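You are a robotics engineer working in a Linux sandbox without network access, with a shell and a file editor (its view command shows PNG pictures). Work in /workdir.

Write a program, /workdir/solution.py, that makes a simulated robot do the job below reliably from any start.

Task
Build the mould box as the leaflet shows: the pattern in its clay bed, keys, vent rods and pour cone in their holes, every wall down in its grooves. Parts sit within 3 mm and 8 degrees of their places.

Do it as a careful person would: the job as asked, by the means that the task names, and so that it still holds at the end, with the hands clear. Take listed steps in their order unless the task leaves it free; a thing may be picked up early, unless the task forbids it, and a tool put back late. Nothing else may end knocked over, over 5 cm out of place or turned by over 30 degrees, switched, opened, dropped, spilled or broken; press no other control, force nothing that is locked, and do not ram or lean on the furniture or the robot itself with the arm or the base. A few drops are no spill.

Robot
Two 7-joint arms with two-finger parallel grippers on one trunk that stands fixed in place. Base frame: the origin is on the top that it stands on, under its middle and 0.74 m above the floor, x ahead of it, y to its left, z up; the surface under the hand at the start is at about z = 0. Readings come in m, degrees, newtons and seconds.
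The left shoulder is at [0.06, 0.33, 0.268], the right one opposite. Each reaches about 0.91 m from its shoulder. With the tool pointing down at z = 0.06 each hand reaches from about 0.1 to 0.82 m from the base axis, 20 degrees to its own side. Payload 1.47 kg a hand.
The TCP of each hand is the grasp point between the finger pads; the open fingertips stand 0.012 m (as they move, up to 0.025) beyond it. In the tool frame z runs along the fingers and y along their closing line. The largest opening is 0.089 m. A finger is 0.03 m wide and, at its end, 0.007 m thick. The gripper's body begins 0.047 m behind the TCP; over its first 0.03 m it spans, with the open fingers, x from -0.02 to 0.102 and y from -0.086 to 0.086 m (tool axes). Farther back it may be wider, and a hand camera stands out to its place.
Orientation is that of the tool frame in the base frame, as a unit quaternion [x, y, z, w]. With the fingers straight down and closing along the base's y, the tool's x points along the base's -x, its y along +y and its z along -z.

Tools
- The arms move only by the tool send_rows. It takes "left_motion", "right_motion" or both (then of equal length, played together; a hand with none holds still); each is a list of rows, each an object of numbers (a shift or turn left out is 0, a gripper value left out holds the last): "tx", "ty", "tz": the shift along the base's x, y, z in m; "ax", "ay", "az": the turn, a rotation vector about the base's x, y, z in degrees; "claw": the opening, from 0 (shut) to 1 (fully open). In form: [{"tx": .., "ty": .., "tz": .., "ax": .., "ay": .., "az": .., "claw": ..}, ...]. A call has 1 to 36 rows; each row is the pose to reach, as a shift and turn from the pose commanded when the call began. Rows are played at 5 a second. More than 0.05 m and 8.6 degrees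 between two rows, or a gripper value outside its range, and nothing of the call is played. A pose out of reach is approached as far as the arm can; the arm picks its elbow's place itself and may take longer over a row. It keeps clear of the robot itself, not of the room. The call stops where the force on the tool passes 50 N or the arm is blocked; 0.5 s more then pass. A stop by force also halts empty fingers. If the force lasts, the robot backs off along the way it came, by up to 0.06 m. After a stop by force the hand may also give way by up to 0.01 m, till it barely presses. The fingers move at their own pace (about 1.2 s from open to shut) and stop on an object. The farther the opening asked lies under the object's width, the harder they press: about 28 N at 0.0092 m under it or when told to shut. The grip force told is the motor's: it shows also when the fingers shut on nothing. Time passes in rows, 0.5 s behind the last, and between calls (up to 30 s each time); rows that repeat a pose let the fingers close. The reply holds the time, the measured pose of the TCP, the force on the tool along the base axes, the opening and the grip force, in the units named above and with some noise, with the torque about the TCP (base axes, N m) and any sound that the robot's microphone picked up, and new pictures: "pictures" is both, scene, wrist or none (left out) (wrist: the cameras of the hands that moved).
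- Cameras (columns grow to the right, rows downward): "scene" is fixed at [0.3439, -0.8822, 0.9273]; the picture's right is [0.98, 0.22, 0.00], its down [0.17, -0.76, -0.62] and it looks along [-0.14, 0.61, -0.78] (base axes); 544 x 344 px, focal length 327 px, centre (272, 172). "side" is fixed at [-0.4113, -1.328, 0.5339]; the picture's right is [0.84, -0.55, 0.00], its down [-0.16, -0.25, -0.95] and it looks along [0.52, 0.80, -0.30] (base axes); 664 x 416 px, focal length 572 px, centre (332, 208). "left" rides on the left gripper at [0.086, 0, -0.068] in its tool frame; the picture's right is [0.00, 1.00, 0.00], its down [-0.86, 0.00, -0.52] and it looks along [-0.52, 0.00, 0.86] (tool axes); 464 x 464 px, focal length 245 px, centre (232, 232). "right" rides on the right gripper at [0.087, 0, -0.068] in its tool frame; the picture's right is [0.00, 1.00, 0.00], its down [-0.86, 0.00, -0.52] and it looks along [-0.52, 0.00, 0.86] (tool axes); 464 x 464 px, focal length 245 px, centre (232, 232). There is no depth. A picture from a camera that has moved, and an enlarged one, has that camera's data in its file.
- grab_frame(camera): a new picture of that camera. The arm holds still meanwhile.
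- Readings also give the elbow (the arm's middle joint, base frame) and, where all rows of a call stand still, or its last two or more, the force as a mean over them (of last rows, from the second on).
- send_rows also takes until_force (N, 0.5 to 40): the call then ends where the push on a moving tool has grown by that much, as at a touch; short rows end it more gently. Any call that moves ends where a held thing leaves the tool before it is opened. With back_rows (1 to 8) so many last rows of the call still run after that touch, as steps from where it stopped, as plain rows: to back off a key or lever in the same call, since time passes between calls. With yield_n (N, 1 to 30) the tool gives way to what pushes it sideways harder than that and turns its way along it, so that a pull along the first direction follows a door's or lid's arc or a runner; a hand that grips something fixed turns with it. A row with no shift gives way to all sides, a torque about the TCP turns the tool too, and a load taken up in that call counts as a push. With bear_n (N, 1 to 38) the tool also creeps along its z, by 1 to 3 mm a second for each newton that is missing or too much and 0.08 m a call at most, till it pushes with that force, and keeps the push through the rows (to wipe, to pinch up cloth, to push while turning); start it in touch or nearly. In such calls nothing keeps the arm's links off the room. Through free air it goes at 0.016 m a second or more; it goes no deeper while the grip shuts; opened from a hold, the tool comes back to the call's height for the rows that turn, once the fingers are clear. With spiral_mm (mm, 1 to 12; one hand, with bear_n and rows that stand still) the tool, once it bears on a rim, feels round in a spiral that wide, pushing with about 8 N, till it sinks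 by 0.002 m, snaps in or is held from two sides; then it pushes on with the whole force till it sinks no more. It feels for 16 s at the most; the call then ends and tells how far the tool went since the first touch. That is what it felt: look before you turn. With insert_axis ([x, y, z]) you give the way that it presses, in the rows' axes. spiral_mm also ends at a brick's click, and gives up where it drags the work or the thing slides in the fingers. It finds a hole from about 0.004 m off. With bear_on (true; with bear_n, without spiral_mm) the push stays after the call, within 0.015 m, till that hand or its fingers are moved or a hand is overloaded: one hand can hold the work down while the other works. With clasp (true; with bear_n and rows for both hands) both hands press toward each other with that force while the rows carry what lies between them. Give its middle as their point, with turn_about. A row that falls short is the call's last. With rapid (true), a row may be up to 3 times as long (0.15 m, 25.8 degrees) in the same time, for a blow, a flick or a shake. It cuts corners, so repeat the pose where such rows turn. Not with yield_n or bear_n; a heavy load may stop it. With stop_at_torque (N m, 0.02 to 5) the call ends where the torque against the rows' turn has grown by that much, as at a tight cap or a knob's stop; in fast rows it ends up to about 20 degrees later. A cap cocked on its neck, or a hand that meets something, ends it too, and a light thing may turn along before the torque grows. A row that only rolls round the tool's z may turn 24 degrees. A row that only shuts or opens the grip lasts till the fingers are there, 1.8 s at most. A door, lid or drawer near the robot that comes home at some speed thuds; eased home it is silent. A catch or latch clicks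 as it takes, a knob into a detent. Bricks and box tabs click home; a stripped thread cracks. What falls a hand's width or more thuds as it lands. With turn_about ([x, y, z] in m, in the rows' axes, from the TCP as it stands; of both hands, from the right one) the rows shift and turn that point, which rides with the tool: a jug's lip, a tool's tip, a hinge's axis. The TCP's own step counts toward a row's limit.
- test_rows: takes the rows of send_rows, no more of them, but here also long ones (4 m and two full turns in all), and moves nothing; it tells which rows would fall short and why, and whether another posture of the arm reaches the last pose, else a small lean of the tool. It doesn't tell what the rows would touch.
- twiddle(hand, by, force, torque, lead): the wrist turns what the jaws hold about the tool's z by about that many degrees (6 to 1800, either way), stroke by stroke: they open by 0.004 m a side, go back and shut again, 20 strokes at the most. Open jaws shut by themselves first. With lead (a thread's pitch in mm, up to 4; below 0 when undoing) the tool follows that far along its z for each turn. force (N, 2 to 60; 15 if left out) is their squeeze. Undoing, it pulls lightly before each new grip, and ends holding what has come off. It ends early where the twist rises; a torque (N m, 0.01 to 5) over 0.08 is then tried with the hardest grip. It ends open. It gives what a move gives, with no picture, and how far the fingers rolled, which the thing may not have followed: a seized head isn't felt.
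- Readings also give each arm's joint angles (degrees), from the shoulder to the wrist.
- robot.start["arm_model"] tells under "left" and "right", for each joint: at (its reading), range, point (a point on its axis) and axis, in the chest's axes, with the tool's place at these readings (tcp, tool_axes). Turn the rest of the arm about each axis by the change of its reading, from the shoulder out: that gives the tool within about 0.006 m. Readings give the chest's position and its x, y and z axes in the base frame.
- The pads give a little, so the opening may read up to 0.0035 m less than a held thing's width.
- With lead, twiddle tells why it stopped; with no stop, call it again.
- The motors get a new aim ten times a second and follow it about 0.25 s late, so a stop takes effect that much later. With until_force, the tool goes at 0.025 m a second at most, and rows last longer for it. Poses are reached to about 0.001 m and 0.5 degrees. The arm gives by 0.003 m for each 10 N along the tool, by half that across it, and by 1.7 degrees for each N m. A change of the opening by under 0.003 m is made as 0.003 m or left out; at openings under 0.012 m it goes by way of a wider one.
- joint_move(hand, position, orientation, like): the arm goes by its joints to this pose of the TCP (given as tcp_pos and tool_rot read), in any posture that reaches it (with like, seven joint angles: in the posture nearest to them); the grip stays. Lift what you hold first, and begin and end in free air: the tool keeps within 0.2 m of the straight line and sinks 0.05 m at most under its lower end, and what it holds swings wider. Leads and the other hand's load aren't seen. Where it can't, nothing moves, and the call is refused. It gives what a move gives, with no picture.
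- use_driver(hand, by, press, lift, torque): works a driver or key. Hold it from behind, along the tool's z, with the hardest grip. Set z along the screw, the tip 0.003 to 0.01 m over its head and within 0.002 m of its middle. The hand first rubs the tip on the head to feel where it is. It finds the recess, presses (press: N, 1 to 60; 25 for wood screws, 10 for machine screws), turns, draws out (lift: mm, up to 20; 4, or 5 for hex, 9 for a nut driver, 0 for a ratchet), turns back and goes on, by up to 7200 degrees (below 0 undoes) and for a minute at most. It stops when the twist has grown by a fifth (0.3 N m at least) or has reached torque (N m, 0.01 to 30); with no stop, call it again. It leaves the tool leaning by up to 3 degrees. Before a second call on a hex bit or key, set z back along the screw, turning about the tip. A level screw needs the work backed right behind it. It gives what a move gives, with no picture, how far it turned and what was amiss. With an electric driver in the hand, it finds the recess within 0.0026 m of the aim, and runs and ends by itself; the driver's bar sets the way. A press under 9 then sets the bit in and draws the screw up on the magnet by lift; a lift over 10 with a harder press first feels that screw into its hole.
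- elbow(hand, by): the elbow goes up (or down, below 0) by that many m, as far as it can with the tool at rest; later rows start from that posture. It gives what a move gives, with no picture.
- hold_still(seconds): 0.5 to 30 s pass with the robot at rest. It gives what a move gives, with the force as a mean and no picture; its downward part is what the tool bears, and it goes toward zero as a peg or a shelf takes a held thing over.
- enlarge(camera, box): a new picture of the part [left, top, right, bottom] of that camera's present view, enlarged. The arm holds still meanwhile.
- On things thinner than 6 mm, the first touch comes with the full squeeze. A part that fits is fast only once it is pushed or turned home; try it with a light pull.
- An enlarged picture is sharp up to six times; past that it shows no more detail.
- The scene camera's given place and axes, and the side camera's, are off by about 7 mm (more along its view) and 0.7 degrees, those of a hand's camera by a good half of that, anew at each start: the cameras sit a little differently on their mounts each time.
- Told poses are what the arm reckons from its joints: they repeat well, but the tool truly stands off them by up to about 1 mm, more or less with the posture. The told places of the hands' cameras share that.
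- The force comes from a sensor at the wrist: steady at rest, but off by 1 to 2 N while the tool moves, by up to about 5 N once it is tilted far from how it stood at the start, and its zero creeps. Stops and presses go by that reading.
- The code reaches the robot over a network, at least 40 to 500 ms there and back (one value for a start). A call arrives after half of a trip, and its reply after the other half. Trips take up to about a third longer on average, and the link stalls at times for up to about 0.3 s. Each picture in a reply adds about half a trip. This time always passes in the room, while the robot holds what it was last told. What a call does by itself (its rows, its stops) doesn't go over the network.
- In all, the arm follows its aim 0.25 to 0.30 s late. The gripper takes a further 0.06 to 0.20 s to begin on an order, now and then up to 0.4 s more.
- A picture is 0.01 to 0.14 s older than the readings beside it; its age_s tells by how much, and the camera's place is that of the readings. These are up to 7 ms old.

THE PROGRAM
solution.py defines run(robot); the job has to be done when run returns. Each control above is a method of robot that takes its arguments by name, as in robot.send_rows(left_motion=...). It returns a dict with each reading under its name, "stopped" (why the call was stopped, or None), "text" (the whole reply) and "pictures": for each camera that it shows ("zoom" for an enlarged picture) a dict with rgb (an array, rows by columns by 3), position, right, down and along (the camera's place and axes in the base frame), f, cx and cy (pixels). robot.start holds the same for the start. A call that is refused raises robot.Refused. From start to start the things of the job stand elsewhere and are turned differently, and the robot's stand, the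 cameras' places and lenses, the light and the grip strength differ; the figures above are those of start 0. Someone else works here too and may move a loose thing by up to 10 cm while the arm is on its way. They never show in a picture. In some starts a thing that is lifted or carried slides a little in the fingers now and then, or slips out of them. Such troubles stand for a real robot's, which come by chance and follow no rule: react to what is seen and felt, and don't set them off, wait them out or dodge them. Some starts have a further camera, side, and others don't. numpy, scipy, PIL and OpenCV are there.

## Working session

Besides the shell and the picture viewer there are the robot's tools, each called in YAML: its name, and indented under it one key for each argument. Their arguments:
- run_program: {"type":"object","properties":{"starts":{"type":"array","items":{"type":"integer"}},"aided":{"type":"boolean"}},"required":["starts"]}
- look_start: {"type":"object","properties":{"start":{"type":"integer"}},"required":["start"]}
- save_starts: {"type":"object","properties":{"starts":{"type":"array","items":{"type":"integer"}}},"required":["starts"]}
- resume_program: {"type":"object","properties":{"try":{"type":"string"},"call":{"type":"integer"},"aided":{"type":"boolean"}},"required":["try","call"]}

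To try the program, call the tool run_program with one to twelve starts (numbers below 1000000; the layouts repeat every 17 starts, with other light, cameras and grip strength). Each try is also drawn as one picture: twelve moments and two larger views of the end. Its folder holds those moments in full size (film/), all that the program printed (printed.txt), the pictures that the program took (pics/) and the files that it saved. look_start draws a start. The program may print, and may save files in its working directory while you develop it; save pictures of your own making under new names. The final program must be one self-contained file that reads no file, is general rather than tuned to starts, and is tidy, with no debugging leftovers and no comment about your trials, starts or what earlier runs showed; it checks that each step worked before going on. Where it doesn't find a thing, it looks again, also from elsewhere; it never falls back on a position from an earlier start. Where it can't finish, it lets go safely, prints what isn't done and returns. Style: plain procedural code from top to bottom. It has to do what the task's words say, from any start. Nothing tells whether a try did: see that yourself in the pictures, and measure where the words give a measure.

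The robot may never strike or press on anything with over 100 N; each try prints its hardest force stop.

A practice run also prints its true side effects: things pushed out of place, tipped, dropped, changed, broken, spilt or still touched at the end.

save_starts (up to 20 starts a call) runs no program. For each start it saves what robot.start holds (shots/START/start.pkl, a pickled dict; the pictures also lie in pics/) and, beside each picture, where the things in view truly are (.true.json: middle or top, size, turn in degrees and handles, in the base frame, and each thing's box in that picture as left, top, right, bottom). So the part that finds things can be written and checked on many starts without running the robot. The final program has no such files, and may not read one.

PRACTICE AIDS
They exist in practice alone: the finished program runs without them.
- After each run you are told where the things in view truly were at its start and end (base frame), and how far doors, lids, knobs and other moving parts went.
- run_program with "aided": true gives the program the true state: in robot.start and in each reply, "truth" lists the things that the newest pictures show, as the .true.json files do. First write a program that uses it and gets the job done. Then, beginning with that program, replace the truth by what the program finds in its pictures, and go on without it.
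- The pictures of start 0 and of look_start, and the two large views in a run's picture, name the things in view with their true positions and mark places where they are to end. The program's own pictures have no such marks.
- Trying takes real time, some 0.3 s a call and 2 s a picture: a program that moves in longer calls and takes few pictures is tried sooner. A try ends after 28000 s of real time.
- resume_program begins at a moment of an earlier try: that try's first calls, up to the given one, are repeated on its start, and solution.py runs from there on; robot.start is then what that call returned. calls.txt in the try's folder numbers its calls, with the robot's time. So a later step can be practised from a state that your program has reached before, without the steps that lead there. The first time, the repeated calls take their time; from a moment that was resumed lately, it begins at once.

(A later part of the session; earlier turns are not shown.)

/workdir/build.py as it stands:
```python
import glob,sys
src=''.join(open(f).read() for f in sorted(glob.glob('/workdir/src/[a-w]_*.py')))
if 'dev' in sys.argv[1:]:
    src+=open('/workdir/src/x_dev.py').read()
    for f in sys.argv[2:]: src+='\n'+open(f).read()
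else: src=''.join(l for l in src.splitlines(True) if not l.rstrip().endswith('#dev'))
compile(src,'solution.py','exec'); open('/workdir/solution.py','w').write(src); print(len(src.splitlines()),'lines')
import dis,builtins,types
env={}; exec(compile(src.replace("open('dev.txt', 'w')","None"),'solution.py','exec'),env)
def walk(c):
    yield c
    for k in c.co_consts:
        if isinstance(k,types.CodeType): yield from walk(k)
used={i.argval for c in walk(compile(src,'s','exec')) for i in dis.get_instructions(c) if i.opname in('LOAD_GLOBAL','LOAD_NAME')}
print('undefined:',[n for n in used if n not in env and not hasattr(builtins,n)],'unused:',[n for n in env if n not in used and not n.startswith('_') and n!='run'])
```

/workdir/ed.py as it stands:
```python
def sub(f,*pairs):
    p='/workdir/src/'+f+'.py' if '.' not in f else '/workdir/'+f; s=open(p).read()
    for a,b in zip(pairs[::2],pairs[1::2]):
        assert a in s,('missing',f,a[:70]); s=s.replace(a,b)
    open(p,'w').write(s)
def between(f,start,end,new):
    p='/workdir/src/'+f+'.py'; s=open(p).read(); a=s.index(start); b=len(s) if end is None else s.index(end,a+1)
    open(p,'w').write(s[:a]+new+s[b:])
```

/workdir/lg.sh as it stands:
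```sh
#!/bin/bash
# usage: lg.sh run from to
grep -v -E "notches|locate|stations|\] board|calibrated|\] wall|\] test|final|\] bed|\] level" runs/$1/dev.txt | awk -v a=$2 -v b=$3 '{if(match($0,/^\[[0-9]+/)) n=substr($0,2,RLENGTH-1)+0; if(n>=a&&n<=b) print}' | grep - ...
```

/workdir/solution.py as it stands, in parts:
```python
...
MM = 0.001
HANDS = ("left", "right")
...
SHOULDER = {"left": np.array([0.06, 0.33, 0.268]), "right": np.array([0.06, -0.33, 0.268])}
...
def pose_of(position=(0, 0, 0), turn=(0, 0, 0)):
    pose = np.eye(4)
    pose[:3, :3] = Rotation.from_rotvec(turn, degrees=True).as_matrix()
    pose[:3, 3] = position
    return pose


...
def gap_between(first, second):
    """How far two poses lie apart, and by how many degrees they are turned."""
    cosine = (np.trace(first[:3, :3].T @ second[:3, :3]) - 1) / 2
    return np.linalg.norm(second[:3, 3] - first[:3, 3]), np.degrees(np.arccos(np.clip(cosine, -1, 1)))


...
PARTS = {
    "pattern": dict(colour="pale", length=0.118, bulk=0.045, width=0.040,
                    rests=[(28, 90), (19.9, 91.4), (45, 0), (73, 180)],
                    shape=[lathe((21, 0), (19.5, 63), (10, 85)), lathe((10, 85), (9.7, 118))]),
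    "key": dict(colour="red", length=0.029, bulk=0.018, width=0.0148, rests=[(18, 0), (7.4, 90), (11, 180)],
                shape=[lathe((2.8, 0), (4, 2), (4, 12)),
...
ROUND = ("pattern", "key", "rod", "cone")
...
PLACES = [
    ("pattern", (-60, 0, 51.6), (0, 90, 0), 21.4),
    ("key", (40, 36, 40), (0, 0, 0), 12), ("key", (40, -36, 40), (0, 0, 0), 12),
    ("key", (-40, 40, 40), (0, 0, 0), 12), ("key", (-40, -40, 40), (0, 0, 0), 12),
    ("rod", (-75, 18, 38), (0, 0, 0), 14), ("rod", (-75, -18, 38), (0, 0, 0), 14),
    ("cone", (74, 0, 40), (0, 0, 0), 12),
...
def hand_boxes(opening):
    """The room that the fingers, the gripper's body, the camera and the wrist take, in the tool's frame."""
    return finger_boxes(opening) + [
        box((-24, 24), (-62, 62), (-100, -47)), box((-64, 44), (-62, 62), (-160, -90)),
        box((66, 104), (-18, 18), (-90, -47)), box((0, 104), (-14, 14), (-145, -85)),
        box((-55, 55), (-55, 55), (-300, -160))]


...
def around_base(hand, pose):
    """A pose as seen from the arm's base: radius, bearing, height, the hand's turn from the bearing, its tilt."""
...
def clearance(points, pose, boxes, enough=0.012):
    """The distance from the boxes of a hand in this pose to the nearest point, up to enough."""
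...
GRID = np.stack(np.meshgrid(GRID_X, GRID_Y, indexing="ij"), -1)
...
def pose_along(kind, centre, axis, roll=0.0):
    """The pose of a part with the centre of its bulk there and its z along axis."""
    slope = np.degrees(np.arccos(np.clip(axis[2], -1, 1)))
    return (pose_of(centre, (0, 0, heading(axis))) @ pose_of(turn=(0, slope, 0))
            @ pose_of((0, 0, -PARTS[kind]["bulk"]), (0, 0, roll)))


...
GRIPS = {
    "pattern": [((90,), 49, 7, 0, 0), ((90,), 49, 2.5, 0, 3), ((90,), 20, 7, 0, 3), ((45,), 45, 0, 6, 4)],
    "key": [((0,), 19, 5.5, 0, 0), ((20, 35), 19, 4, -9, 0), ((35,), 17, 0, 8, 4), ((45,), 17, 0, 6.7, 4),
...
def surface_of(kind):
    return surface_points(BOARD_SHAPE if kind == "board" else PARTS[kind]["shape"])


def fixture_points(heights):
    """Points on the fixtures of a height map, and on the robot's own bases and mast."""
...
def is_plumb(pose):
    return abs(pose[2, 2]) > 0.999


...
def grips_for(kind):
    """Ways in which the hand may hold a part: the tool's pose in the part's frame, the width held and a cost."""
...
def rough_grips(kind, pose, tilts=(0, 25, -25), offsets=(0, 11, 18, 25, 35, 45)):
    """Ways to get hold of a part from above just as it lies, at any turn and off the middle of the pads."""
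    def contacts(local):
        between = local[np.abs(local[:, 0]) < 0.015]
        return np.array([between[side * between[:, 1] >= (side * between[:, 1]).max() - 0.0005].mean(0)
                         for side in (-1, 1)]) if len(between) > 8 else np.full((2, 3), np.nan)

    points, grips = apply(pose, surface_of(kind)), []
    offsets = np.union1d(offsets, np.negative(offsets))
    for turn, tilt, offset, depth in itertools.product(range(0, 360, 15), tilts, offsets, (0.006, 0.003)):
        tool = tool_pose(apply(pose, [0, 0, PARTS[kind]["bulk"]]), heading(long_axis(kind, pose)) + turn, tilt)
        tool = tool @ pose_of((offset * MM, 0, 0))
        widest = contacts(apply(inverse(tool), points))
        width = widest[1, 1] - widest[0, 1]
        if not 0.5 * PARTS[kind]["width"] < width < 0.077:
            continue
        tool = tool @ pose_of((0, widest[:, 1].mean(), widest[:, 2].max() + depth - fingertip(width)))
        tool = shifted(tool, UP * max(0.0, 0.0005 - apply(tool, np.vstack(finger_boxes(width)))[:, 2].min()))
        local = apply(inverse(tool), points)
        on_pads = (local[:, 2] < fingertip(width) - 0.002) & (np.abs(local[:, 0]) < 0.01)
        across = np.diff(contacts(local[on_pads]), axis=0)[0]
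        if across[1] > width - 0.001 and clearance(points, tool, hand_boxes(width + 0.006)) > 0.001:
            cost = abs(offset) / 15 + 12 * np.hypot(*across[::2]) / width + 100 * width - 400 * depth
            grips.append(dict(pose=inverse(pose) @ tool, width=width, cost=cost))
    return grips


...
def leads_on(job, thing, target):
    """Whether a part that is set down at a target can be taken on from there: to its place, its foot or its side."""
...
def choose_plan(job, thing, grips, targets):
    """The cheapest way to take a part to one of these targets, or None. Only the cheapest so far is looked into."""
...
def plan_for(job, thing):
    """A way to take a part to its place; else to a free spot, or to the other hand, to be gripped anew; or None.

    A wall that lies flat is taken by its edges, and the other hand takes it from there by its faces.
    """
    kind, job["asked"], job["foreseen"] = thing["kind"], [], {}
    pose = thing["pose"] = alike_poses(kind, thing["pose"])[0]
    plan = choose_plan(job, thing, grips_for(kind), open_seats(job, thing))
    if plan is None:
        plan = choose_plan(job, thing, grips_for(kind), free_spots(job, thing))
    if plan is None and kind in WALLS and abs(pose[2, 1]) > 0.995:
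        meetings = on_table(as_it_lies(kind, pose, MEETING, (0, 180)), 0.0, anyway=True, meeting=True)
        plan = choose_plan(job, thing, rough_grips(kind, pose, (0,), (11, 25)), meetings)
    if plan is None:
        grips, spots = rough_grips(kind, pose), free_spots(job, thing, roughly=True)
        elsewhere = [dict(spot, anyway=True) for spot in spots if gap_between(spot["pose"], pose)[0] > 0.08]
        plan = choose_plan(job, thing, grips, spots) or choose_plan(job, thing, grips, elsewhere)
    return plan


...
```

```bash
cd /workdir && bash lg.sh 035_start154 0 400 170 | tail -40
```

```text
[107 t149] survey 16 filled 0
   odd key [0.313,-0.392,0.007] axis [0.94,-0.34,0] true-est [-0.6,-0.5,-0.4] tilt 90
[113 t188] plan pattern right cost 3.8 [0.34,2.32,0.04,66.78,0] -> [0.42,45.23,0.07,46.57,-0]  w 40+12
[118 t199] check [0.5,-0.4,0] [0,0,-0.2] q 0.98 true-est [-1.1,-0.1,0] tilt 90
[121 t206] reached {'thin': False,'met': False,'height': 0.0002}
[122 t208] gripped 0.0401 27.0 [0.3,-0.3,0] [-0,-0.2,-0]
   DROPPED pattern -42.744600212602464 0 [ 0.4   -0.317  0.087]
[126 t214] trouble {'pattern: dropped (dev)'}
[231 t343] survey 16 filled 0
   odd pattern [0.436,-0.224,0.059] axis [0,0,1] true-est [-0.5,-0.4,0] tilt 0
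   odd key [0.312,-0.393,0.007] axis [0.94,-0.35,0] true-est [-0.4,-0.2,-0.4] tilt 90
[253 t404] study pattern ['pattern [0.436,-0.223,0.059] axis [0,0,1] true-est [-0.4,-0.7,0] tilt 0']
[261 t416] plan pattern left cost 16.3 [0.66,-54.13,0.06,114.13,-45] -> [0.47,-51.24,0.07,143.03,45]  w 40+12
[266 t432] check [0.2,-0.2,0] [0,0,0] q 0.86 true-est [-0.6,-0.5,0] tilt 0
[269 t443] reached {'thin': False,'met': False,'height': -0.0002}
[270 t445] gripped 0.0394 27.6 [-0.5,-0.5,0.3] [0.1,-0,0.1]
[276 t456] held [-0.4,0,-1] [-0,-0.1,0] q 0.77 true-est [0,-0.5,0.6] tilt 90
[281 t470] put pattern short 0.0 [0.3,-0.1,6.9] [0.1,-0.4,0] [0.3,-1,0.3] 
[284 t473] inspect pattern [0.1,0.1,0.1] [0,0,-0] q 1.00 true-est [-0.7,-0.6,-0.7] tilt 90
```

resume_program:
  try: "034_start154"
  call: 128
  aided: true

```text
start 154: the program crashed; ended at 218 s after 2 calls; force stops 0; side effects: none; picture: runs/036_start154/film.png
truly, at the start (base frame, m): moulding board middle [0.356, -0.043, 0.026], turned -88.0 degrees; small bottle pattern middle [0.395, -0.326, 0.028], turned 165.0 degrees; mould key middle [0.312, -0.393, 0.007], turned -111.0 degrees; mould key middle [0.427, -0.472, 0.015], turned -70.0 degrees; mould key middle [0.379, -0.204, 0.015], turned -146.0 degrees; mould key middle [0.149, -0.136, 0.015], turned 155.0 degrees; vent rod middle [0.291, -0.295, 0.036], turned -103.0 degrees; vent rod middle [0.281, -0.339, 0.036], turned -103.0 degrees; pour cone middle [0.346, -0.443, 0.029], turned -175.0 degrees; corner post middle [0.514, 0.248, 0.044], turned 0.0 degrees; corner post middle [0.225, 0.008, 0.044], turned 93.0 degrees; corner post middle [0.354, 0.397, 0.044], turned -159.0 degrees; corner post middle [0.571, 0.332, 0.044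], turned 93.0 degrees; short box wall middle [0.187, 0.232, 0.042], turned -68.0 degrees; short box wall middle [0.222, 0.246, 0.042], turned -68.0 degrees; long box wall middle [0.257, 0.261, 0.042], turned -68.0 degrees
truly, at the end (base frame, m): moulding board middle [0.356, -0.043, 0.026], turned -88.0 degrees; small bottle pattern middle [0.406, -0.302, 0.029], turned -165.0 degrees; mould key middle [0.312, -0.393, 0.007], turned -111.0 degrees; mould key middle [0.427, -0.472, 0.015], turned -70.0 degrees; mould key middle [0.379, -0.204, 0.015], turned -146.0 degrees; mould key middle [0.149, -0.136, 0.015], turned 155.0 degrees; vent rod middle [0.291, -0.295, 0.036], turned -103.0 degrees; vent rod middle [0.281, -0.339, 0.036], turned -103.0 degrees; pour cone middle [0.346, -0.443, 0.029], turned -175.0 degrees; corner post middle [0.514, 0.248, 0.044], turned 0.0 degrees; corner post middle [0.225, 0.008, 0.044], turned 93.0 degrees; corner post middle [0.354, 0.397, 0.044], turned -159.0 degrees; corner post middle [0.571, 0.332, 0.044], turned 93.0 degrees; short box wall middle [0.187, 0.232, 0.042], turned -68.0 degrees; short box wall middle [0.222, 0.246, 0.042], turned -68.0 degrees; long box wall middle [0.257, 0.261, 0.042], turned -68.0 degrees
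calls 2 t 0 cpu 1 {}
Traceback (most recent call last):
  File "solution.py", line 2096, in run
    try: _run0(_Spy(robot))
         ~~~~~^^^^^^^^^^^^^
  File "solution.py", line 2001, in run
    job = begin(robot)
  File "solution.py", line 2108, in begin
    _J['rng'] = np.random.default_rng(int(abs(job["bracket"]["left"][0, 3]) * 1e7) + int(robot.start["pictures"]["scene"]["rgb"].sum()))
                                                                                         ~~~~~~~~~~~~~~~~~~~~~~~^^^^^^^^^
KeyError: 'scene'
```

```bash
cd /workdir && cat > skip.py <<'E'
_begin0 = begin
def begin(robot):
    job = _begin0(robot)
    for k in ['rod', 'cone', 'key', 'post', 'short wall', 'long wall']: job["setbacks"][k] = 99
    return job
_ABORT, _CALLS = 4, 700
E
python3 build.py dev skip.py
```

```text
2108 lines
undefined: [] unused: []
```

resume_program:
  try: "034_start154"
  call: 128
  aided: true

```text
start 154: the program ran to its end; ended at 980 s after 465 calls; force stops 0; side effects: none; picture: runs/037_start154/film.png
truly, at the start (base frame, m): moulding board middle [0.356, -0.043, 0.026], turned -88.0 degrees; small bottle pattern middle [0.395, -0.326, 0.028], turned 165.0 degrees; mould key middle [0.312, -0.393, 0.007], turned -111.0 degrees; mould key middle [0.427, -0.472, 0.015], turned -70.0 degrees; mould key middle [0.379, -0.204, 0.015], turned -146.0 degrees; mould key middle [0.149, -0.136, 0.015], turned 155.0 degrees; vent rod middle [0.291, -0.295, 0.036], turned -103.0 degrees; vent rod middle [0.281, -0.339, 0.036], turned -103.0 degrees; pour cone middle [0.346, -0.443, 0.029], turned -175.0 degrees; corner post middle [0.514, 0.248, 0.044], turned 0.0 degrees; corner post middle [0.225, 0.008, 0.044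], turned 93.0 degrees; corner post middle [0.354, 0.397, 0.044], turned -159.0 degrees; corner post middle [0.571, 0.332, 0.044], turned 93.0 degrees; short box wall middle [0.187, 0.232, 0.042], turned -68.0 degrees; short box wall middle [0.222, 0.246, 0.042], turned -68.0 degrees; long box wall middle [0.257, 0.261, 0.042], turned -68.0 degrees
truly, at the end (base frame, m): moulding board middle [0.356, -0.043, 0.026], turned -88.0 degrees; small bottle pattern middle [0.356, -0.041, 0.051], turned -178.0 degrees; mould key middle [0.312, -0.393, 0.007], turned -111.0 degrees; mould key middle [0.427, -0.472, 0.015], turned -70.0 degrees; mould key middle [0.379, -0.204, 0.015], turned -146.0 degrees; mould key middle [0.149, -0.136, 0.015], turned 155.0 degrees; vent rod middle [0.291, -0.295, 0.036], turned -103.0 degrees; vent rod middle [0.281, -0.339, 0.036], turned -103.0 degrees; pour cone middle [0.346, -0.443, 0.029], turned -175.0 degrees; corner post middle [0.514, 0.248, 0.044], turned 0.0 degrees; corner post middle [0.225, 0.008, 0.044], turned 93.0 degrees; corner post middle [0.354, 0.397, 0.044], turned -159.0 degrees; corner post middle [0.571, 0.332, 0.044], turned 93.0 degrees; short box wall middle [0.187, 0.232, 0.042], turned -68.0 degrees; short box wall middle [0.222, 0.246, 0.042], turned -68.0 degrees; long box wall middle [0.257, 0.261, 0.042], turned -68.0 degrees
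pattern: the fingers met something beside the pattern; looking again
pattern: the fingers met something beside the pattern; looking again
Not in place: 4 x key, 2 x rod, 1 x cone, 4 x post, 2 x short wall, 2 x long wall
calls 465 t 980 cpu 150 {'study pattern': 3, 'trouble': 2}
```

resume_program:
  try: "032_start225"
  call: 126
  aided: true

```text
start 225: the program ran to its end; ended at 4365 s after 704 calls; force stops 0; side effects: none; picture: runs/038_start225/film.png
truly, at the start (base frame, m): moulding board middle [0.343, -0.118, 0.026], turned -105.0 degrees; small bottle pattern middle [0.479, -0.357, 0.028], turned 163.0 degrees; mould key middle [0.415, -0.462, 0.015], turned 35.0 degrees; mould key middle [0.5, -0.136, 0.015], turned 154.0 degrees; mould key middle [0.383, -0.421, 0.015], turned -37.0 degrees; mould key middle [0.184, -0.224, 0.015], turned 149.0 degrees; vent rod middle [0.346, -0.31, 0.036], turned -90.0 degrees; vent rod middle [0.346, -0.355, 0.036], turned -90.0 degrees; pour cone middle [0.27, -0.523, 0.029], turned -159.0 degrees; corner post middle [0.609, 0.275, 0.044], turned 16.0 degrees; corner post middle [0.424, 0.311, 0.044], turned -91.0 degrees; corner post middle [0.317, 0.094, 0.044], turned -174.0 degrees; corner post middle [0.488, 0.292, 0.044], turned -176.0 degrees; short box wall middle [0.276, 0.228, 0.042], turned -92.0 degrees; short box wall middle [0.314, 0.227, 0.042], turned -92.0 degrees; long box wall middle [0.352, 0.225, 0.042], turned -92.0 degrees
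truly, at the end (base frame, m): moulding board middle [0.343, -0.118, 0.026], turned -105.0 degrees; small bottle pattern middle [0.42, 0.08, 0.059], turned 153.0 degrees; mould key middle [0.415, -0.462, 0.015], turned 35.0 degrees; mould key middle [0.5, -0.136, 0.015], turned 154.0 degrees; mould key middle [0.383, -0.421, 0.015], turned -37.0 degrees; mould key middle [0.184, -0.224, 0.015], turned 149.0 degrees; vent rod middle [0.346, -0.31, 0.036], turned -90.0 degrees; vent rod middle [0.346, -0.355, 0.036], turned -90.0 degrees; pour cone middle [0.27, -0.523, 0.029], turned -159.0 degrees; corner post middle [0.609, 0.275, 0.044], turned 16.0 degrees; corner post middle [0.424, 0.311, 0.044], turned -91.0 degrees; corner post middle [0.317, 0.094, 0.044], turned -174.0 degrees; corner post middle [0.488, 0.292, 0.044], turned -176.0 degrees; short box wall middle [0.276, 0.228, 0.042], turned -92.0 degrees; short box wall middle [0.314, 0.227, 0.042], turned -92.0 degrees; long box wall middle [0.352, 0.225, 0.042], turned -92.0 degrees
ABORTED (dev)
calls 704 t 4364 cpu 7472 {'study pattern': 7, 'down': 6}
```

```bash
cd /workdir; bash lg.sh 037_start154 300 500 170 | tail -22; echo; bash lg.sh 038_start225 0 420 170 | head -50; grep "\] test" runs/038_start225/dev.txt | head -60 | cut -c1-190
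```

```text
[391 t818] survey 16 filled 0
   odd pattern [0.407,-0.302,0.029] axis [-0.34,-0.93,0.15] true-est [-1.1,0.1,0.4] tilt 82
   odd key [0.313,-0.393,0.007] axis [0.94,-0.35,0] true-est [-0.7,-0.1,-0.4] tilt 90
[413 t878] study pattern ['pattern [0.407,-0.302,0.029] axis [-0.34,-0.93,0.14] true-est [-1.1,-0.2,0.1] tilt 82']
[423 t892] plan pattern left cost 13.0 [0.69,-58.66,0.04,-51.65,8.13] -> [0.44,-48.32,0.07,-39.9,0]  w 40+12
[428 t912] check [-0.5,-0.6,0] [0,0,0.2] q 0.99 true-est [-0.8,0.5,0.1] tilt 82
[431 t920] reached {'thin': False,'met': False,'height': -0.0002}
[432 t922] gripped 0.0408 26.7 [0.2,-0.3,-0.1] [-0.1,0.1,0.1]
[438 t932] held [0.1,0.1,-0.2] [0,0.1,0.1] q 0.84 true-est [0.1,0.1,-0] tilt 90
[443 t946] put pattern short 0.2 [0,-0.4,8.5] [0.1,-0.4,0.4] [-0.2,-0.6,0.1] 
[446 t950] inspect pattern [0.2,-0,-0] [0,0,0] q 1.00 true-est [-0.8,0.5,-0.6] tilt 90

[104 t339] survey 16 filled 0
   odd pattern [0.486,-0.344,0.065] axis [-0,-0,-1] true-est [0.7,-0.1,-0.2] tilt 180
[127 t398] study pattern ['pattern [0.487,-0.344,0.065] axis [-0,-0,-1] true-est [0.4,-0.5,-0.1] tilt 180']
[171 t522] plan pattern right cost 3.5 [0.43,-1.82,0.14,1.27,-0] -> [0.57,45.71,0.13,14.29,0] RELAY w 41+12
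[176 t784] check [0.1,-0.3,-0] [0,0,0] q 0.79 true-est [0.4,-0.2,-0.1] tilt 180
[179 t788] reached {'met': False,'height': -0.0002}
[180 t790] gripped 0.0411 28.2 [-0.7,0.1,0.2] [0,-0,0.2]
[186 t798] held [0.2,0.1,0.6] [0.2,0.1,0] q 0.84 true-est [-0.2,-0.3,-0.2] tilt 180
[188 t805] down {'pattern',-0.0051}
[212 t837] study pattern ['pattern [0.46,0.08,0.059] axis [0,0,-1] true-est [-0.2,-0.6,0] tilt 180']
[265 t902] plan pattern left cost 5.4 [0.47,-32.04,0.13,-4.23,-0] -> [0.43,-23.03,0.13,-6.97,0] RELAY w 41+12
[270 t1494] check [0.2,0,0] [0,0,0] q 0.99 true-est [-0.3,-0.6,0] tilt 180
[273 t1499] reached {'met': False,'height': 0.0001}
[274 t1500] gripped 0.0416 27.9 [-0.4,-0.3,0.3] [0.1,-0,-0.1]
[280 t1508] held [0.2,0,0.4] [0.1,-0,-0] q 0.84 true-est [0.6,-0.4,-0.1] tilt 180
[282 t1514] down {'pattern',0.0004}
[302 t1537] study pattern ['pattern [0.461,0.16,0.059] axis [0,0,-1] true-est [0.4,0.3,0] tilt 180']
[361 t1564] plan pattern right cost 5.8 [0.63,50.71,0.14,3.5,0] -> [0.54,42.77,0.14,2.23,-0] RELAY w 42+12
[366 t2204] check [0.1,-0,0] [0,0,0] q 0.96 true-est [0.3,0.3,0] tilt 180
[369 t2208] reached {'met': False,'height': 0.0002}
[370 t2210] gripped 0.0416 26.9 [-0.2,-0.1,0] [0.1,0.1,-0.1]
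[376 t2217] held [0.1,0.1,1] [0.2,0.3,-0] q 0.91 true-est [0.1,-0.3,-0.8] tilt 180
[378 t2224] down {'pattern',0.0007}
[402 t2257] study pattern ['pattern [0.459,0.039,0.059] axis [-0,-0,-1] true-est [0.5,-0.4,0] tilt 180']
[165 t522] test {'hand': 'left', 'end': [0.7896, -56.9854, 0.0948, 131.4386, -25.0317], 'rows': 36, 'why': '(row 30: the arm is stretched; short by 0.022 m and 0.0 degrees; no cl'}
[168 t522] test {'hand': 'left', 'end': [0.7881, -58.2112, 0.0948, -137.3356, -25.0042], 'rows': 36, 'why': '(row 31: the arm is stretched; short by 0.008 m and 0.0 degrees; anoth'}
[169 t522] test {'hand': 'left', 'end': [0.7876, -56.8656, 0.1263, 131.3188, -25.0209], 'rows': 36, 'why': '(row 31: the arm is stretched; short by 0.02 m and 0.0 degrees; no cle'}
[170 t522] test {'hand': 'left', 'end': [0.7865, -58.3618, 0.1263, -137.185, -25.0056], 'rows': 36, 'why': '(row 31: the arm is stretched; short by 0.012 m and 0.0 degrees; anoth'}
```

```bash
cd /workdir && cat > p27.py <<'E'
from ed import *
sub('g_plan',
 '''((90,), 20, 7, 0, 3), ((45,), 45, 0, 6, 4)],''',
 '''((90,), 20, 7, 0, 3), ((45,), 45, 0, 6, 4),
                ((135,), 38, 0, -6, 4)],''',
 '''    offsets = np.union1d(offsets, np.negative(offsets))
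    for turn, tilt, offset, depth in itertools.product(range(0, 360, 15), tilts, offsets, (0.006, 0.003)):''',
 '''    turns = (0,) if kind in ROUND and is_plumb(pose) else range(0, 360, 15)
    offsets = np.union1d(offsets, np.negative(offsets))
    for turn, tilt, offset, depth in itertools.product(turns, tilts, offsets, (0.006, 0.003)):''',
 '''        elsewhere = [dict(spot, anyway=True) for spot in spots if gap_between(spot["pose"], pose)[0] > 0.08]
        plan = choose_plan(job, thing, grips, spots) or choose_plan(job, thing, grips, elsewhere)''',
 '''        useful = [spot for spot in spots if leads_on(job, thing, spot)]
        elsewhere = [dict(spot, anyway=True) for spot in spots if gap_between(spot["pose"], pose)[0] > 0.08]
        plan = choose_plan(job, thing, grips, useful) or choose_plan(job, thing, grips, elsewhere)''')
E
python3 p27.py && python3 build.py && grep -l "plan_for" t*.py | tail -3; cat > t54.py <<'E'
import time, numpy as np, collections, sys
import solution as S
from solution import *
S.can_reach = lambda job, hand, end: True
def mk(board):
    job = dict(working='right', board=board, things=[], shunned=[], asked=[], foreseen={}, load=None)
    job["places"] = [dict(kind=kind, pose=pose_of(np.array(foot) * MM, turn), depth=depth * MM, filled=False) for kind, foot, turn, depth in PLACES]
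    job["fixtures"] = fixture_points(np.zeros(GRID.shape[:2]))
    return job
rng = np.random.default_rng(0)
for kind in sys.argv[1:]:
  for h, slope in PARTS[kind]["rests"]:
    for i in range(8):
        job = mk(pose_of((rng.uniform(.33,.45), rng.uniform(-.12,.1), 0), (0, 0, rng.uniform(-110,-70))))
        while True:
            p = np.array([rng.uniform(.15,.65), rng.uniform(-.55,.5), h*MM])
            if np.linalg.norm((p - job["board"][:3,3])[:2]) > 0.2 and min(np.linalg.norm(p[:2]-SHOULDER[x][:2]) for x in HANDS)>0.15: break
        a = rng.uniform(0, 2*np.pi); s = np.radians(slope)
        th = dict(kind=kind, pose=pose_along(kind, p, np.array([np.cos(a)*np.sin(s), np.sin(a)*np.sin(s), np.cos(s)])), studied=True)
        job["things"] = [th]
        t = time.time(); pl = plan_for(job, th)
        print(kind, slope, p.round(2), '%.1fs' % (time.time()-t), pl and (pl["hand"], round(pl["cost"],1), bool(pl["put"]["place"]), pl["put"].get("anyway"), around_base(pl["hand"], pl["pick"]["tool"]).round(2).tolist(), around_base(pl["hand"], pl["put"]["tool"]).round(2).tolist()))
for g in grips_for('pattern'):
    print(clearance(surface_of('pattern'), g["pose"], hand_boxes(0.052)).round(4), end=' ')
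E
OMP_NUM_THREADS=1 timeout 550 python3 t54.py pattern | cut -c1-190
```

```text
1994 lines
undefined: [] unused: []
t12.py
t23.py
pattern 90 [0.61 0.09 0.03] 0.1s ('left', np.float64(2.5), True, None, [0.6, -24.35, 0.04, -73.03, 0.0], [0.52, -47.38, 0.07, -60.98, -0.0])
pattern 90 [0.17 0.22 0.03] 0.1s ('left', np.float64(17.1), True, None, [0.15, -42.36, 0.05, -74.41, 45.0], [0.41, -35.87, 0.07, 138.5, 45.0])
pattern 90 [ 0.36 -0.52  0.03] 0.0s ('right', np.float64(2.2), True, None, [0.36, -31.64, 0.04, -103.62, -0.0], [0.51, 42.19, 0.07, 39.8, -0.0])
pattern 90 [0.34 0.5  0.03] 0.0s ('left', np.float64(2.3), True, None, [0.33, 30.24, 0.04, -37.14, -0.0], [0.46, -40.32, 0.07, -45.07, 0.0])
pattern 90 [ 0.34 -0.41  0.03] 0.0s ('right', np.float64(2.1), True, None, [0.3, -16.13, 0.04, 95.87, 0.0], [0.51, 46.06, 0.07, 51.48, 0.0])
pattern 90 [0.59 0.43 0.03] 0.0s ('left', np.float64(3.1), True, None, [0.54, 11.04, 0.04, 117.76, 0.0], [0.5, -48.06, 0.07, -42.51, -0.0])
pattern 90 [ 0.6  -0.31  0.03] 0.0s ('right', np.float64(1.9), True, None, [0.53, 1.69, 0.04, 42.66, 0.0], [0.45, 40.82, 0.07, 52.96, -0.0])
pattern 90 [0.27 0.37 0.03] 0.0s ('left', np.float64(3.5), True, None, [0.22, 11.07, 0.04, 10.02, -0.0], [0.38, -42.66, 0.07, -35.86, -0.0])
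pattern 91.4 [ 0.55 -0.31  0.02] 0.1s ('right', np.float64(3.5), True, None, [0.49, 2.74, 0.04, 15.98, -1.4], [0.4, 39.27, 0.07, -131.26, -0.0])
pattern 91.4 [ 0.49 -0.34  0.02] 0.0s ('right', np.float64(4.8), True, None, [0.43, -1.61, 0.04, -19.23, -1.4], [0.42, 39.4, 0.07, -145.77, -0.0])
pattern 91.4 [ 0.61 -0.09  0.02] 0.0s ('right', np.float64(3.0), True, None, [0.61, 23.38, 0.04, -39.73, -1.4], [0.4, 37.97, 0.07, -122.81, 0.0])
pattern 91.4 [0.65 0.45 0.02] 0.0s ('left', np.float64(4.8), True, None, [0.59, 11.39, 0.04, -25.77, 1.4], [0.48, -46.39, 0.07, 141.2, -0.0])
pattern 91.4 [0.52 0.2  0.02] 0.0s ('left', np.float64(2.3), True, None, [0.48, -16.33, 0.04, -8.13, -1.4], [0.49, -42.42, 0.07, -46.41, 0.0])
pattern 91.4 [ 0.63 -0.53  0.02] 0.0s ('right', np.float64(3.6), True, None, [0.61, -19.82, 0.04, -29.27, -1.4], [0.47, 53.63, 0.07, -126.53, 0.0])
pattern 91.4 [0.64 0.38 0.02] 0.0s ('left', np.float64(2.6), True, None, [0.58, 4.99, 0.04, -68.93, -1.4], [0.45, -30.37, 0.07, -73.68, 0.0])
pattern 91.4 [ 0.61 -0.27  0.02] 0.0s ('right', np.float64(1.9), True, None, [0.55, 6.09, 0.04, 7.93, 1.4], [0.42, 39.89, 0.07, 62.19, 0.0])
pattern 0 [0.16 0.21 0.04] 0.1s ('left', np.float64(12.6), True, None, [0.18, -47.86, 0.06, 17.86, -45.0], [0.4, -36.87, 0.07, 108.5, 45.0])
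pattern 0 [ 0.18 -0.19  0.04] 0.0s ('right', np.float64(11.9), True, None, [0.21, 48.53, 0.06, -3.53, -45.0], [0.49, 42.06, 0.07, 65.11, 45.0])
pattern 0 [0.27 0.38 0.04] 0.1s ('left', np.float64(13.1), True, None, [0.24, 14.08, 0.06, 0.92, -45.0], [0.5, -39.99, 0.07, 120.34, 45.0])
pattern 0 [0.43 0.3  0.04] 0.1s ('right', np.float64(14.0), True, None, [0.72, 58.32, 0.06, -118.32, -45.0], [0.4, 44.08, 0.07, 49.37, 45.0])
pattern 0 [0.46 0.46 0.04] 1.0s ('left', np.float64(24.9), False, None, [0.44, 16.01, 0.06, -31.01, -45.0], [0.36, -14.04, 0.04, -0.0, 45.0])
pattern 0 [ 0.22 -0.12  0.04] 0.1s ('right', np.float64(12.1), True, None, [0.27, 47.31, 0.06, -77.31, -45.0], [0.48, 45.61, 0.07, 58.32, 45.0])
pattern 0 [ 0.56 -0.54  0.04] 0.0s ('right', np.float64(12.5), True, None, [0.55, -24.72, 0.06, -80.28, -45.0], [0.48, 55.01, 0.07, 31.6, 45.0])
pattern 0 [0.5  0.44 0.04] 0.0s ('left', np.float64(13.7), True, None, [0.47, 11.89, 0.06, -56.89, -45.0], [0.41, -47.38, 0.07, 128.34, 45.0])
pattern 180 [0.64 0.26 0.07] 0.1s ('right', np.float64(12.2), True, None, [0.81, 45.65, 0.09, 5.54, 45.0], [0.46, 34.37, 0.07, 50.86, -45.0])
pattern 180 [ 0.41 -0.19  0.07] 0.1s ('left', np.float64(12.9), True, None, [0.62, -54.41, 0.09, 97.58, -45.0], [0.37, -37.7, 0.07, -37.04, 45.0])
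pattern 180 [0.56 0.15 0.07] 0.1s ('right', np.float64(11.8), True, None, [0.67, 44.1, 0.09, 0.93, 45.0], [0.41, 43.51, 0.07, 61.7, -45.0])
pattern 180 [ 0.27 -0.4   0.07] 0.1s ('right', np.float64(12.8), True, None, [0.22, -13.35, 0.09, -75.43, 45.0], [0.55, 47.62, 0.07, 56.81, -45.0])
pattern 180 [0.61 0.04 0.07] 0.1s ('right', np.float64(11.8), True, None, [0.64, 34.32, 0.09, -6.12, 45.0], [0.46, 38.14, 0.07, 47.68, -45.0])
pattern 180 [0.19 0.48 0.07] 0.0s ('left', np.float64(12.1), True, None, [0.22, 49.02, 0.09, 6.68, -45.0], [0.42, -45.67, 0.07, -43.4, 45.0])
pattern 180 [ 0.44 -0.21  0.07] 0.1s ('right', np.float64(13.1), True, None, [0.38, 15.6, 0.09, 21.9, 45.0], [0.49, 57.85, 0.07, 51.28, -45.0])
pattern 180 [0.45 0.46 0.07] 0.0s ('left', np.float64(12.2), True, None, [0.43, 19.53, 0.09, 21.48, -45.0], [0.51, -46.88, 0.07, -40.01, 45.0])
0.0065 0.0065 0.0065 0.0065 0.0064 0.0064 0.007 0.007 0.0078 0.0078 
```

```bash
cd /workdir && sed -i 's/_ABORT, _CALLS = 4, 700/_ABORT, _CALLS = 2, 260/' skip.py && python3 build.py dev skip.py
```

```text
2111 lines
undefined: [] unused: []
```

resume_program:
  try: "032_start225"
  call: 126
  aided: true

```text
start 225: the program ran to its end; ended at 474 s after 172 calls; force stops 0; side effects: none; picture: runs/039_start225/film.png
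truly, at the start (base frame, m): moulding board middle [0.343, -0.118, 0.026], turned -105.0 degrees; small bottle pattern middle [0.479, -0.357, 0.028], turned 163.0 degrees; mould key middle [0.415, -0.462, 0.015], turned 35.0 degrees; mould key middle [0.5, -0.136, 0.015], turned 154.0 degrees; mould key middle [0.383, -0.421, 0.015], turned -37.0 degrees; mould key middle [0.184, -0.224, 0.015], turned 149.0 degrees; vent rod middle [0.346, -0.31, 0.036], turned -90.0 degrees; vent rod middle [0.346, -0.355, 0.036], turned -90.0 degrees; pour cone middle [0.27, -0.523, 0.029], turned -159.0 degrees; corner post middle [0.609, 0.275, 0.044], turned 16.0 degrees; corner post middle [0.424, 0.311, 0.044], turned -91.0 degrees; corner post middle [0.317, 0.094, 0.044], turned -174.0 degrees; corner post middle [0.488, 0.292, 0.044], turned -176.0 degrees; short box wall middle [0.276, 0.228, 0.042], turned -92.0 degrees; short box wall middle [0.314, 0.227, 0.042], turned -92.0 degrees; long box wall middle [0.352, 0.225, 0.042], turned -92.0 degrees
truly, at the end (base frame, m): moulding board middle [0.343, -0.118, 0.026], turned -105.0 degrees; small bottle pattern middle [0.343, -0.117, 0.051], turned -15.0 degrees; mould key middle [0.415, -0.462, 0.015], turned 35.0 degrees; mould key middle [0.5, -0.136, 0.015], turned 154.0 degrees; mould key middle [0.383, -0.421, 0.015], turned -37.0 degrees; mould key middle [0.184, -0.224, 0.015], turned 149.0 degrees; vent rod middle [0.346, -0.31, 0.036], turned -90.0 degrees; vent rod middle [0.346, -0.355, 0.036], turned -90.0 degrees; pour cone middle [0.27, -0.523, 0.029], turned -159.0 degrees; corner post middle [0.609, 0.275, 0.044], turned 16.0 degrees; corner post middle [0.424, 0.311, 0.044], turned -91.0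 degrees; corner post middle [0.317, 0.094, 0.044], turned -174.0 degrees; corner post middle [0.488, 0.292, 0.044], turned -176.0 degrees; short box wall middle [0.276, 0.228, 0.042], turned -92.0 degrees; short box wall middle [0.314, 0.227, 0.042], turned -92.0 degrees; long box wall middle [0.352, 0.225, 0.042], turned -92.0 degrees
Not in place: 4 x key, 2 x rod, 1 x cone, 4 x post, 2 x short wall, 2 x long wall
calls 172 t 474 cpu 57 {'study pattern': 1}
```

```bash
cd /workdir && python3 build.py && (for k in key rod cone post; do OMP_NUM_THREADS=1 timeout 500 python3 t54.py $k > /tmp/t54_$k.txt & done; wait); cat /tmp/t54_*.txt | sed -E 's/np.float64//' | awk '{print}' | cut -c1-75 | awk '{ if ($0 ~ /None$/ || $0 !~ / 0\.[0-9]s/) print }'; awk 'length>120' solution.py; grep -n "DEV\|#dev\|traceback\|open(" solution.py; cp solution.py final_v4.py; rm -rf src_v8; cp -r src src_v8; nproc
```

```text
1994 lines
undefined: [] unused: []
cone 80.2 [ 0.61 -0.09  0.01] 1.3s ('right', (18.5), False, None, [0.61, 23
cone 180 [ 0.18 -0.19  0.02] 1.1s ('right', (25.0), False, None, [0.18, 44.
cone 180 [0.46 0.46 0.02] 1.0s ('left', (24.8), False, None, [0.41, 17.65, 
cone 180 [ 0.22 -0.12  0.02] 1.1s ('right', (24.6), False, None, [0.26, 48.
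0.0065 0.0065 0.0065 0.0065 0.0064 0.0064 0.007 0.007 0.0078 0.0078 key 0 [
key 90 [ 0.55 -0.31  0.01] 1.1s ('right', (11.7), False, None, [0.5, 2.91, 
key 90 [ 0.49 -0.34  0.01] 1.3s ('right', (11.6), False, None, [0.44, -1.84
key 90 [ 0.61 -0.09  0.01] 1.1s ('right', (14.3), False, None, [0.61, 23.07
key 90 [0.65 0.45 0.01] 1.2s ('left', (12.6), False, None, [0.59, 11.83, 0.
0.0065 0.0065 0.0065 0.0065 0.0064 0.0064 0.007 0.007 0.0078 0.0078 post 0 
post 90 [ 0.55 -0.31  0.01] 1.9s ('right', (11.8), False, None, [0.46, 1.48
post 90 [ 0.49 -0.34  0.01] 1.6s ('right', (11.3), False, None, [0.46, -2.7
post 90 [ 0.61 -0.09  0.01] 1.8s ('left', (11.6), False, None, [0.66, -38.1
post 90 [0.65 0.45 0.01] 1.2s ('left', (12.6), False, None, [0.57, 12.76, 0
post 90 [0.52 0.2  0.01] 1.4s ('left', (12.8), False, None, [0.44, -15.59, 
post 90 [ 0.63 -0.53  0.01] 1.2s ('right', (11.6), False, None, [0.58, -17.
post 90 [0.64 0.38 0.01] 1.6s ('left', (12.1), False, None, [0.57, 8.44, 0.
0.0065 0.0065 0.0065 0.0065 0.0064 0.0064 0.007 0.007 0.0078 0.0078 rod 0 [
0.0065 0.0065 0.0065 0.0065 0.0064 0.0064 0.007 0.007 0.0078 0.0078 
2
```

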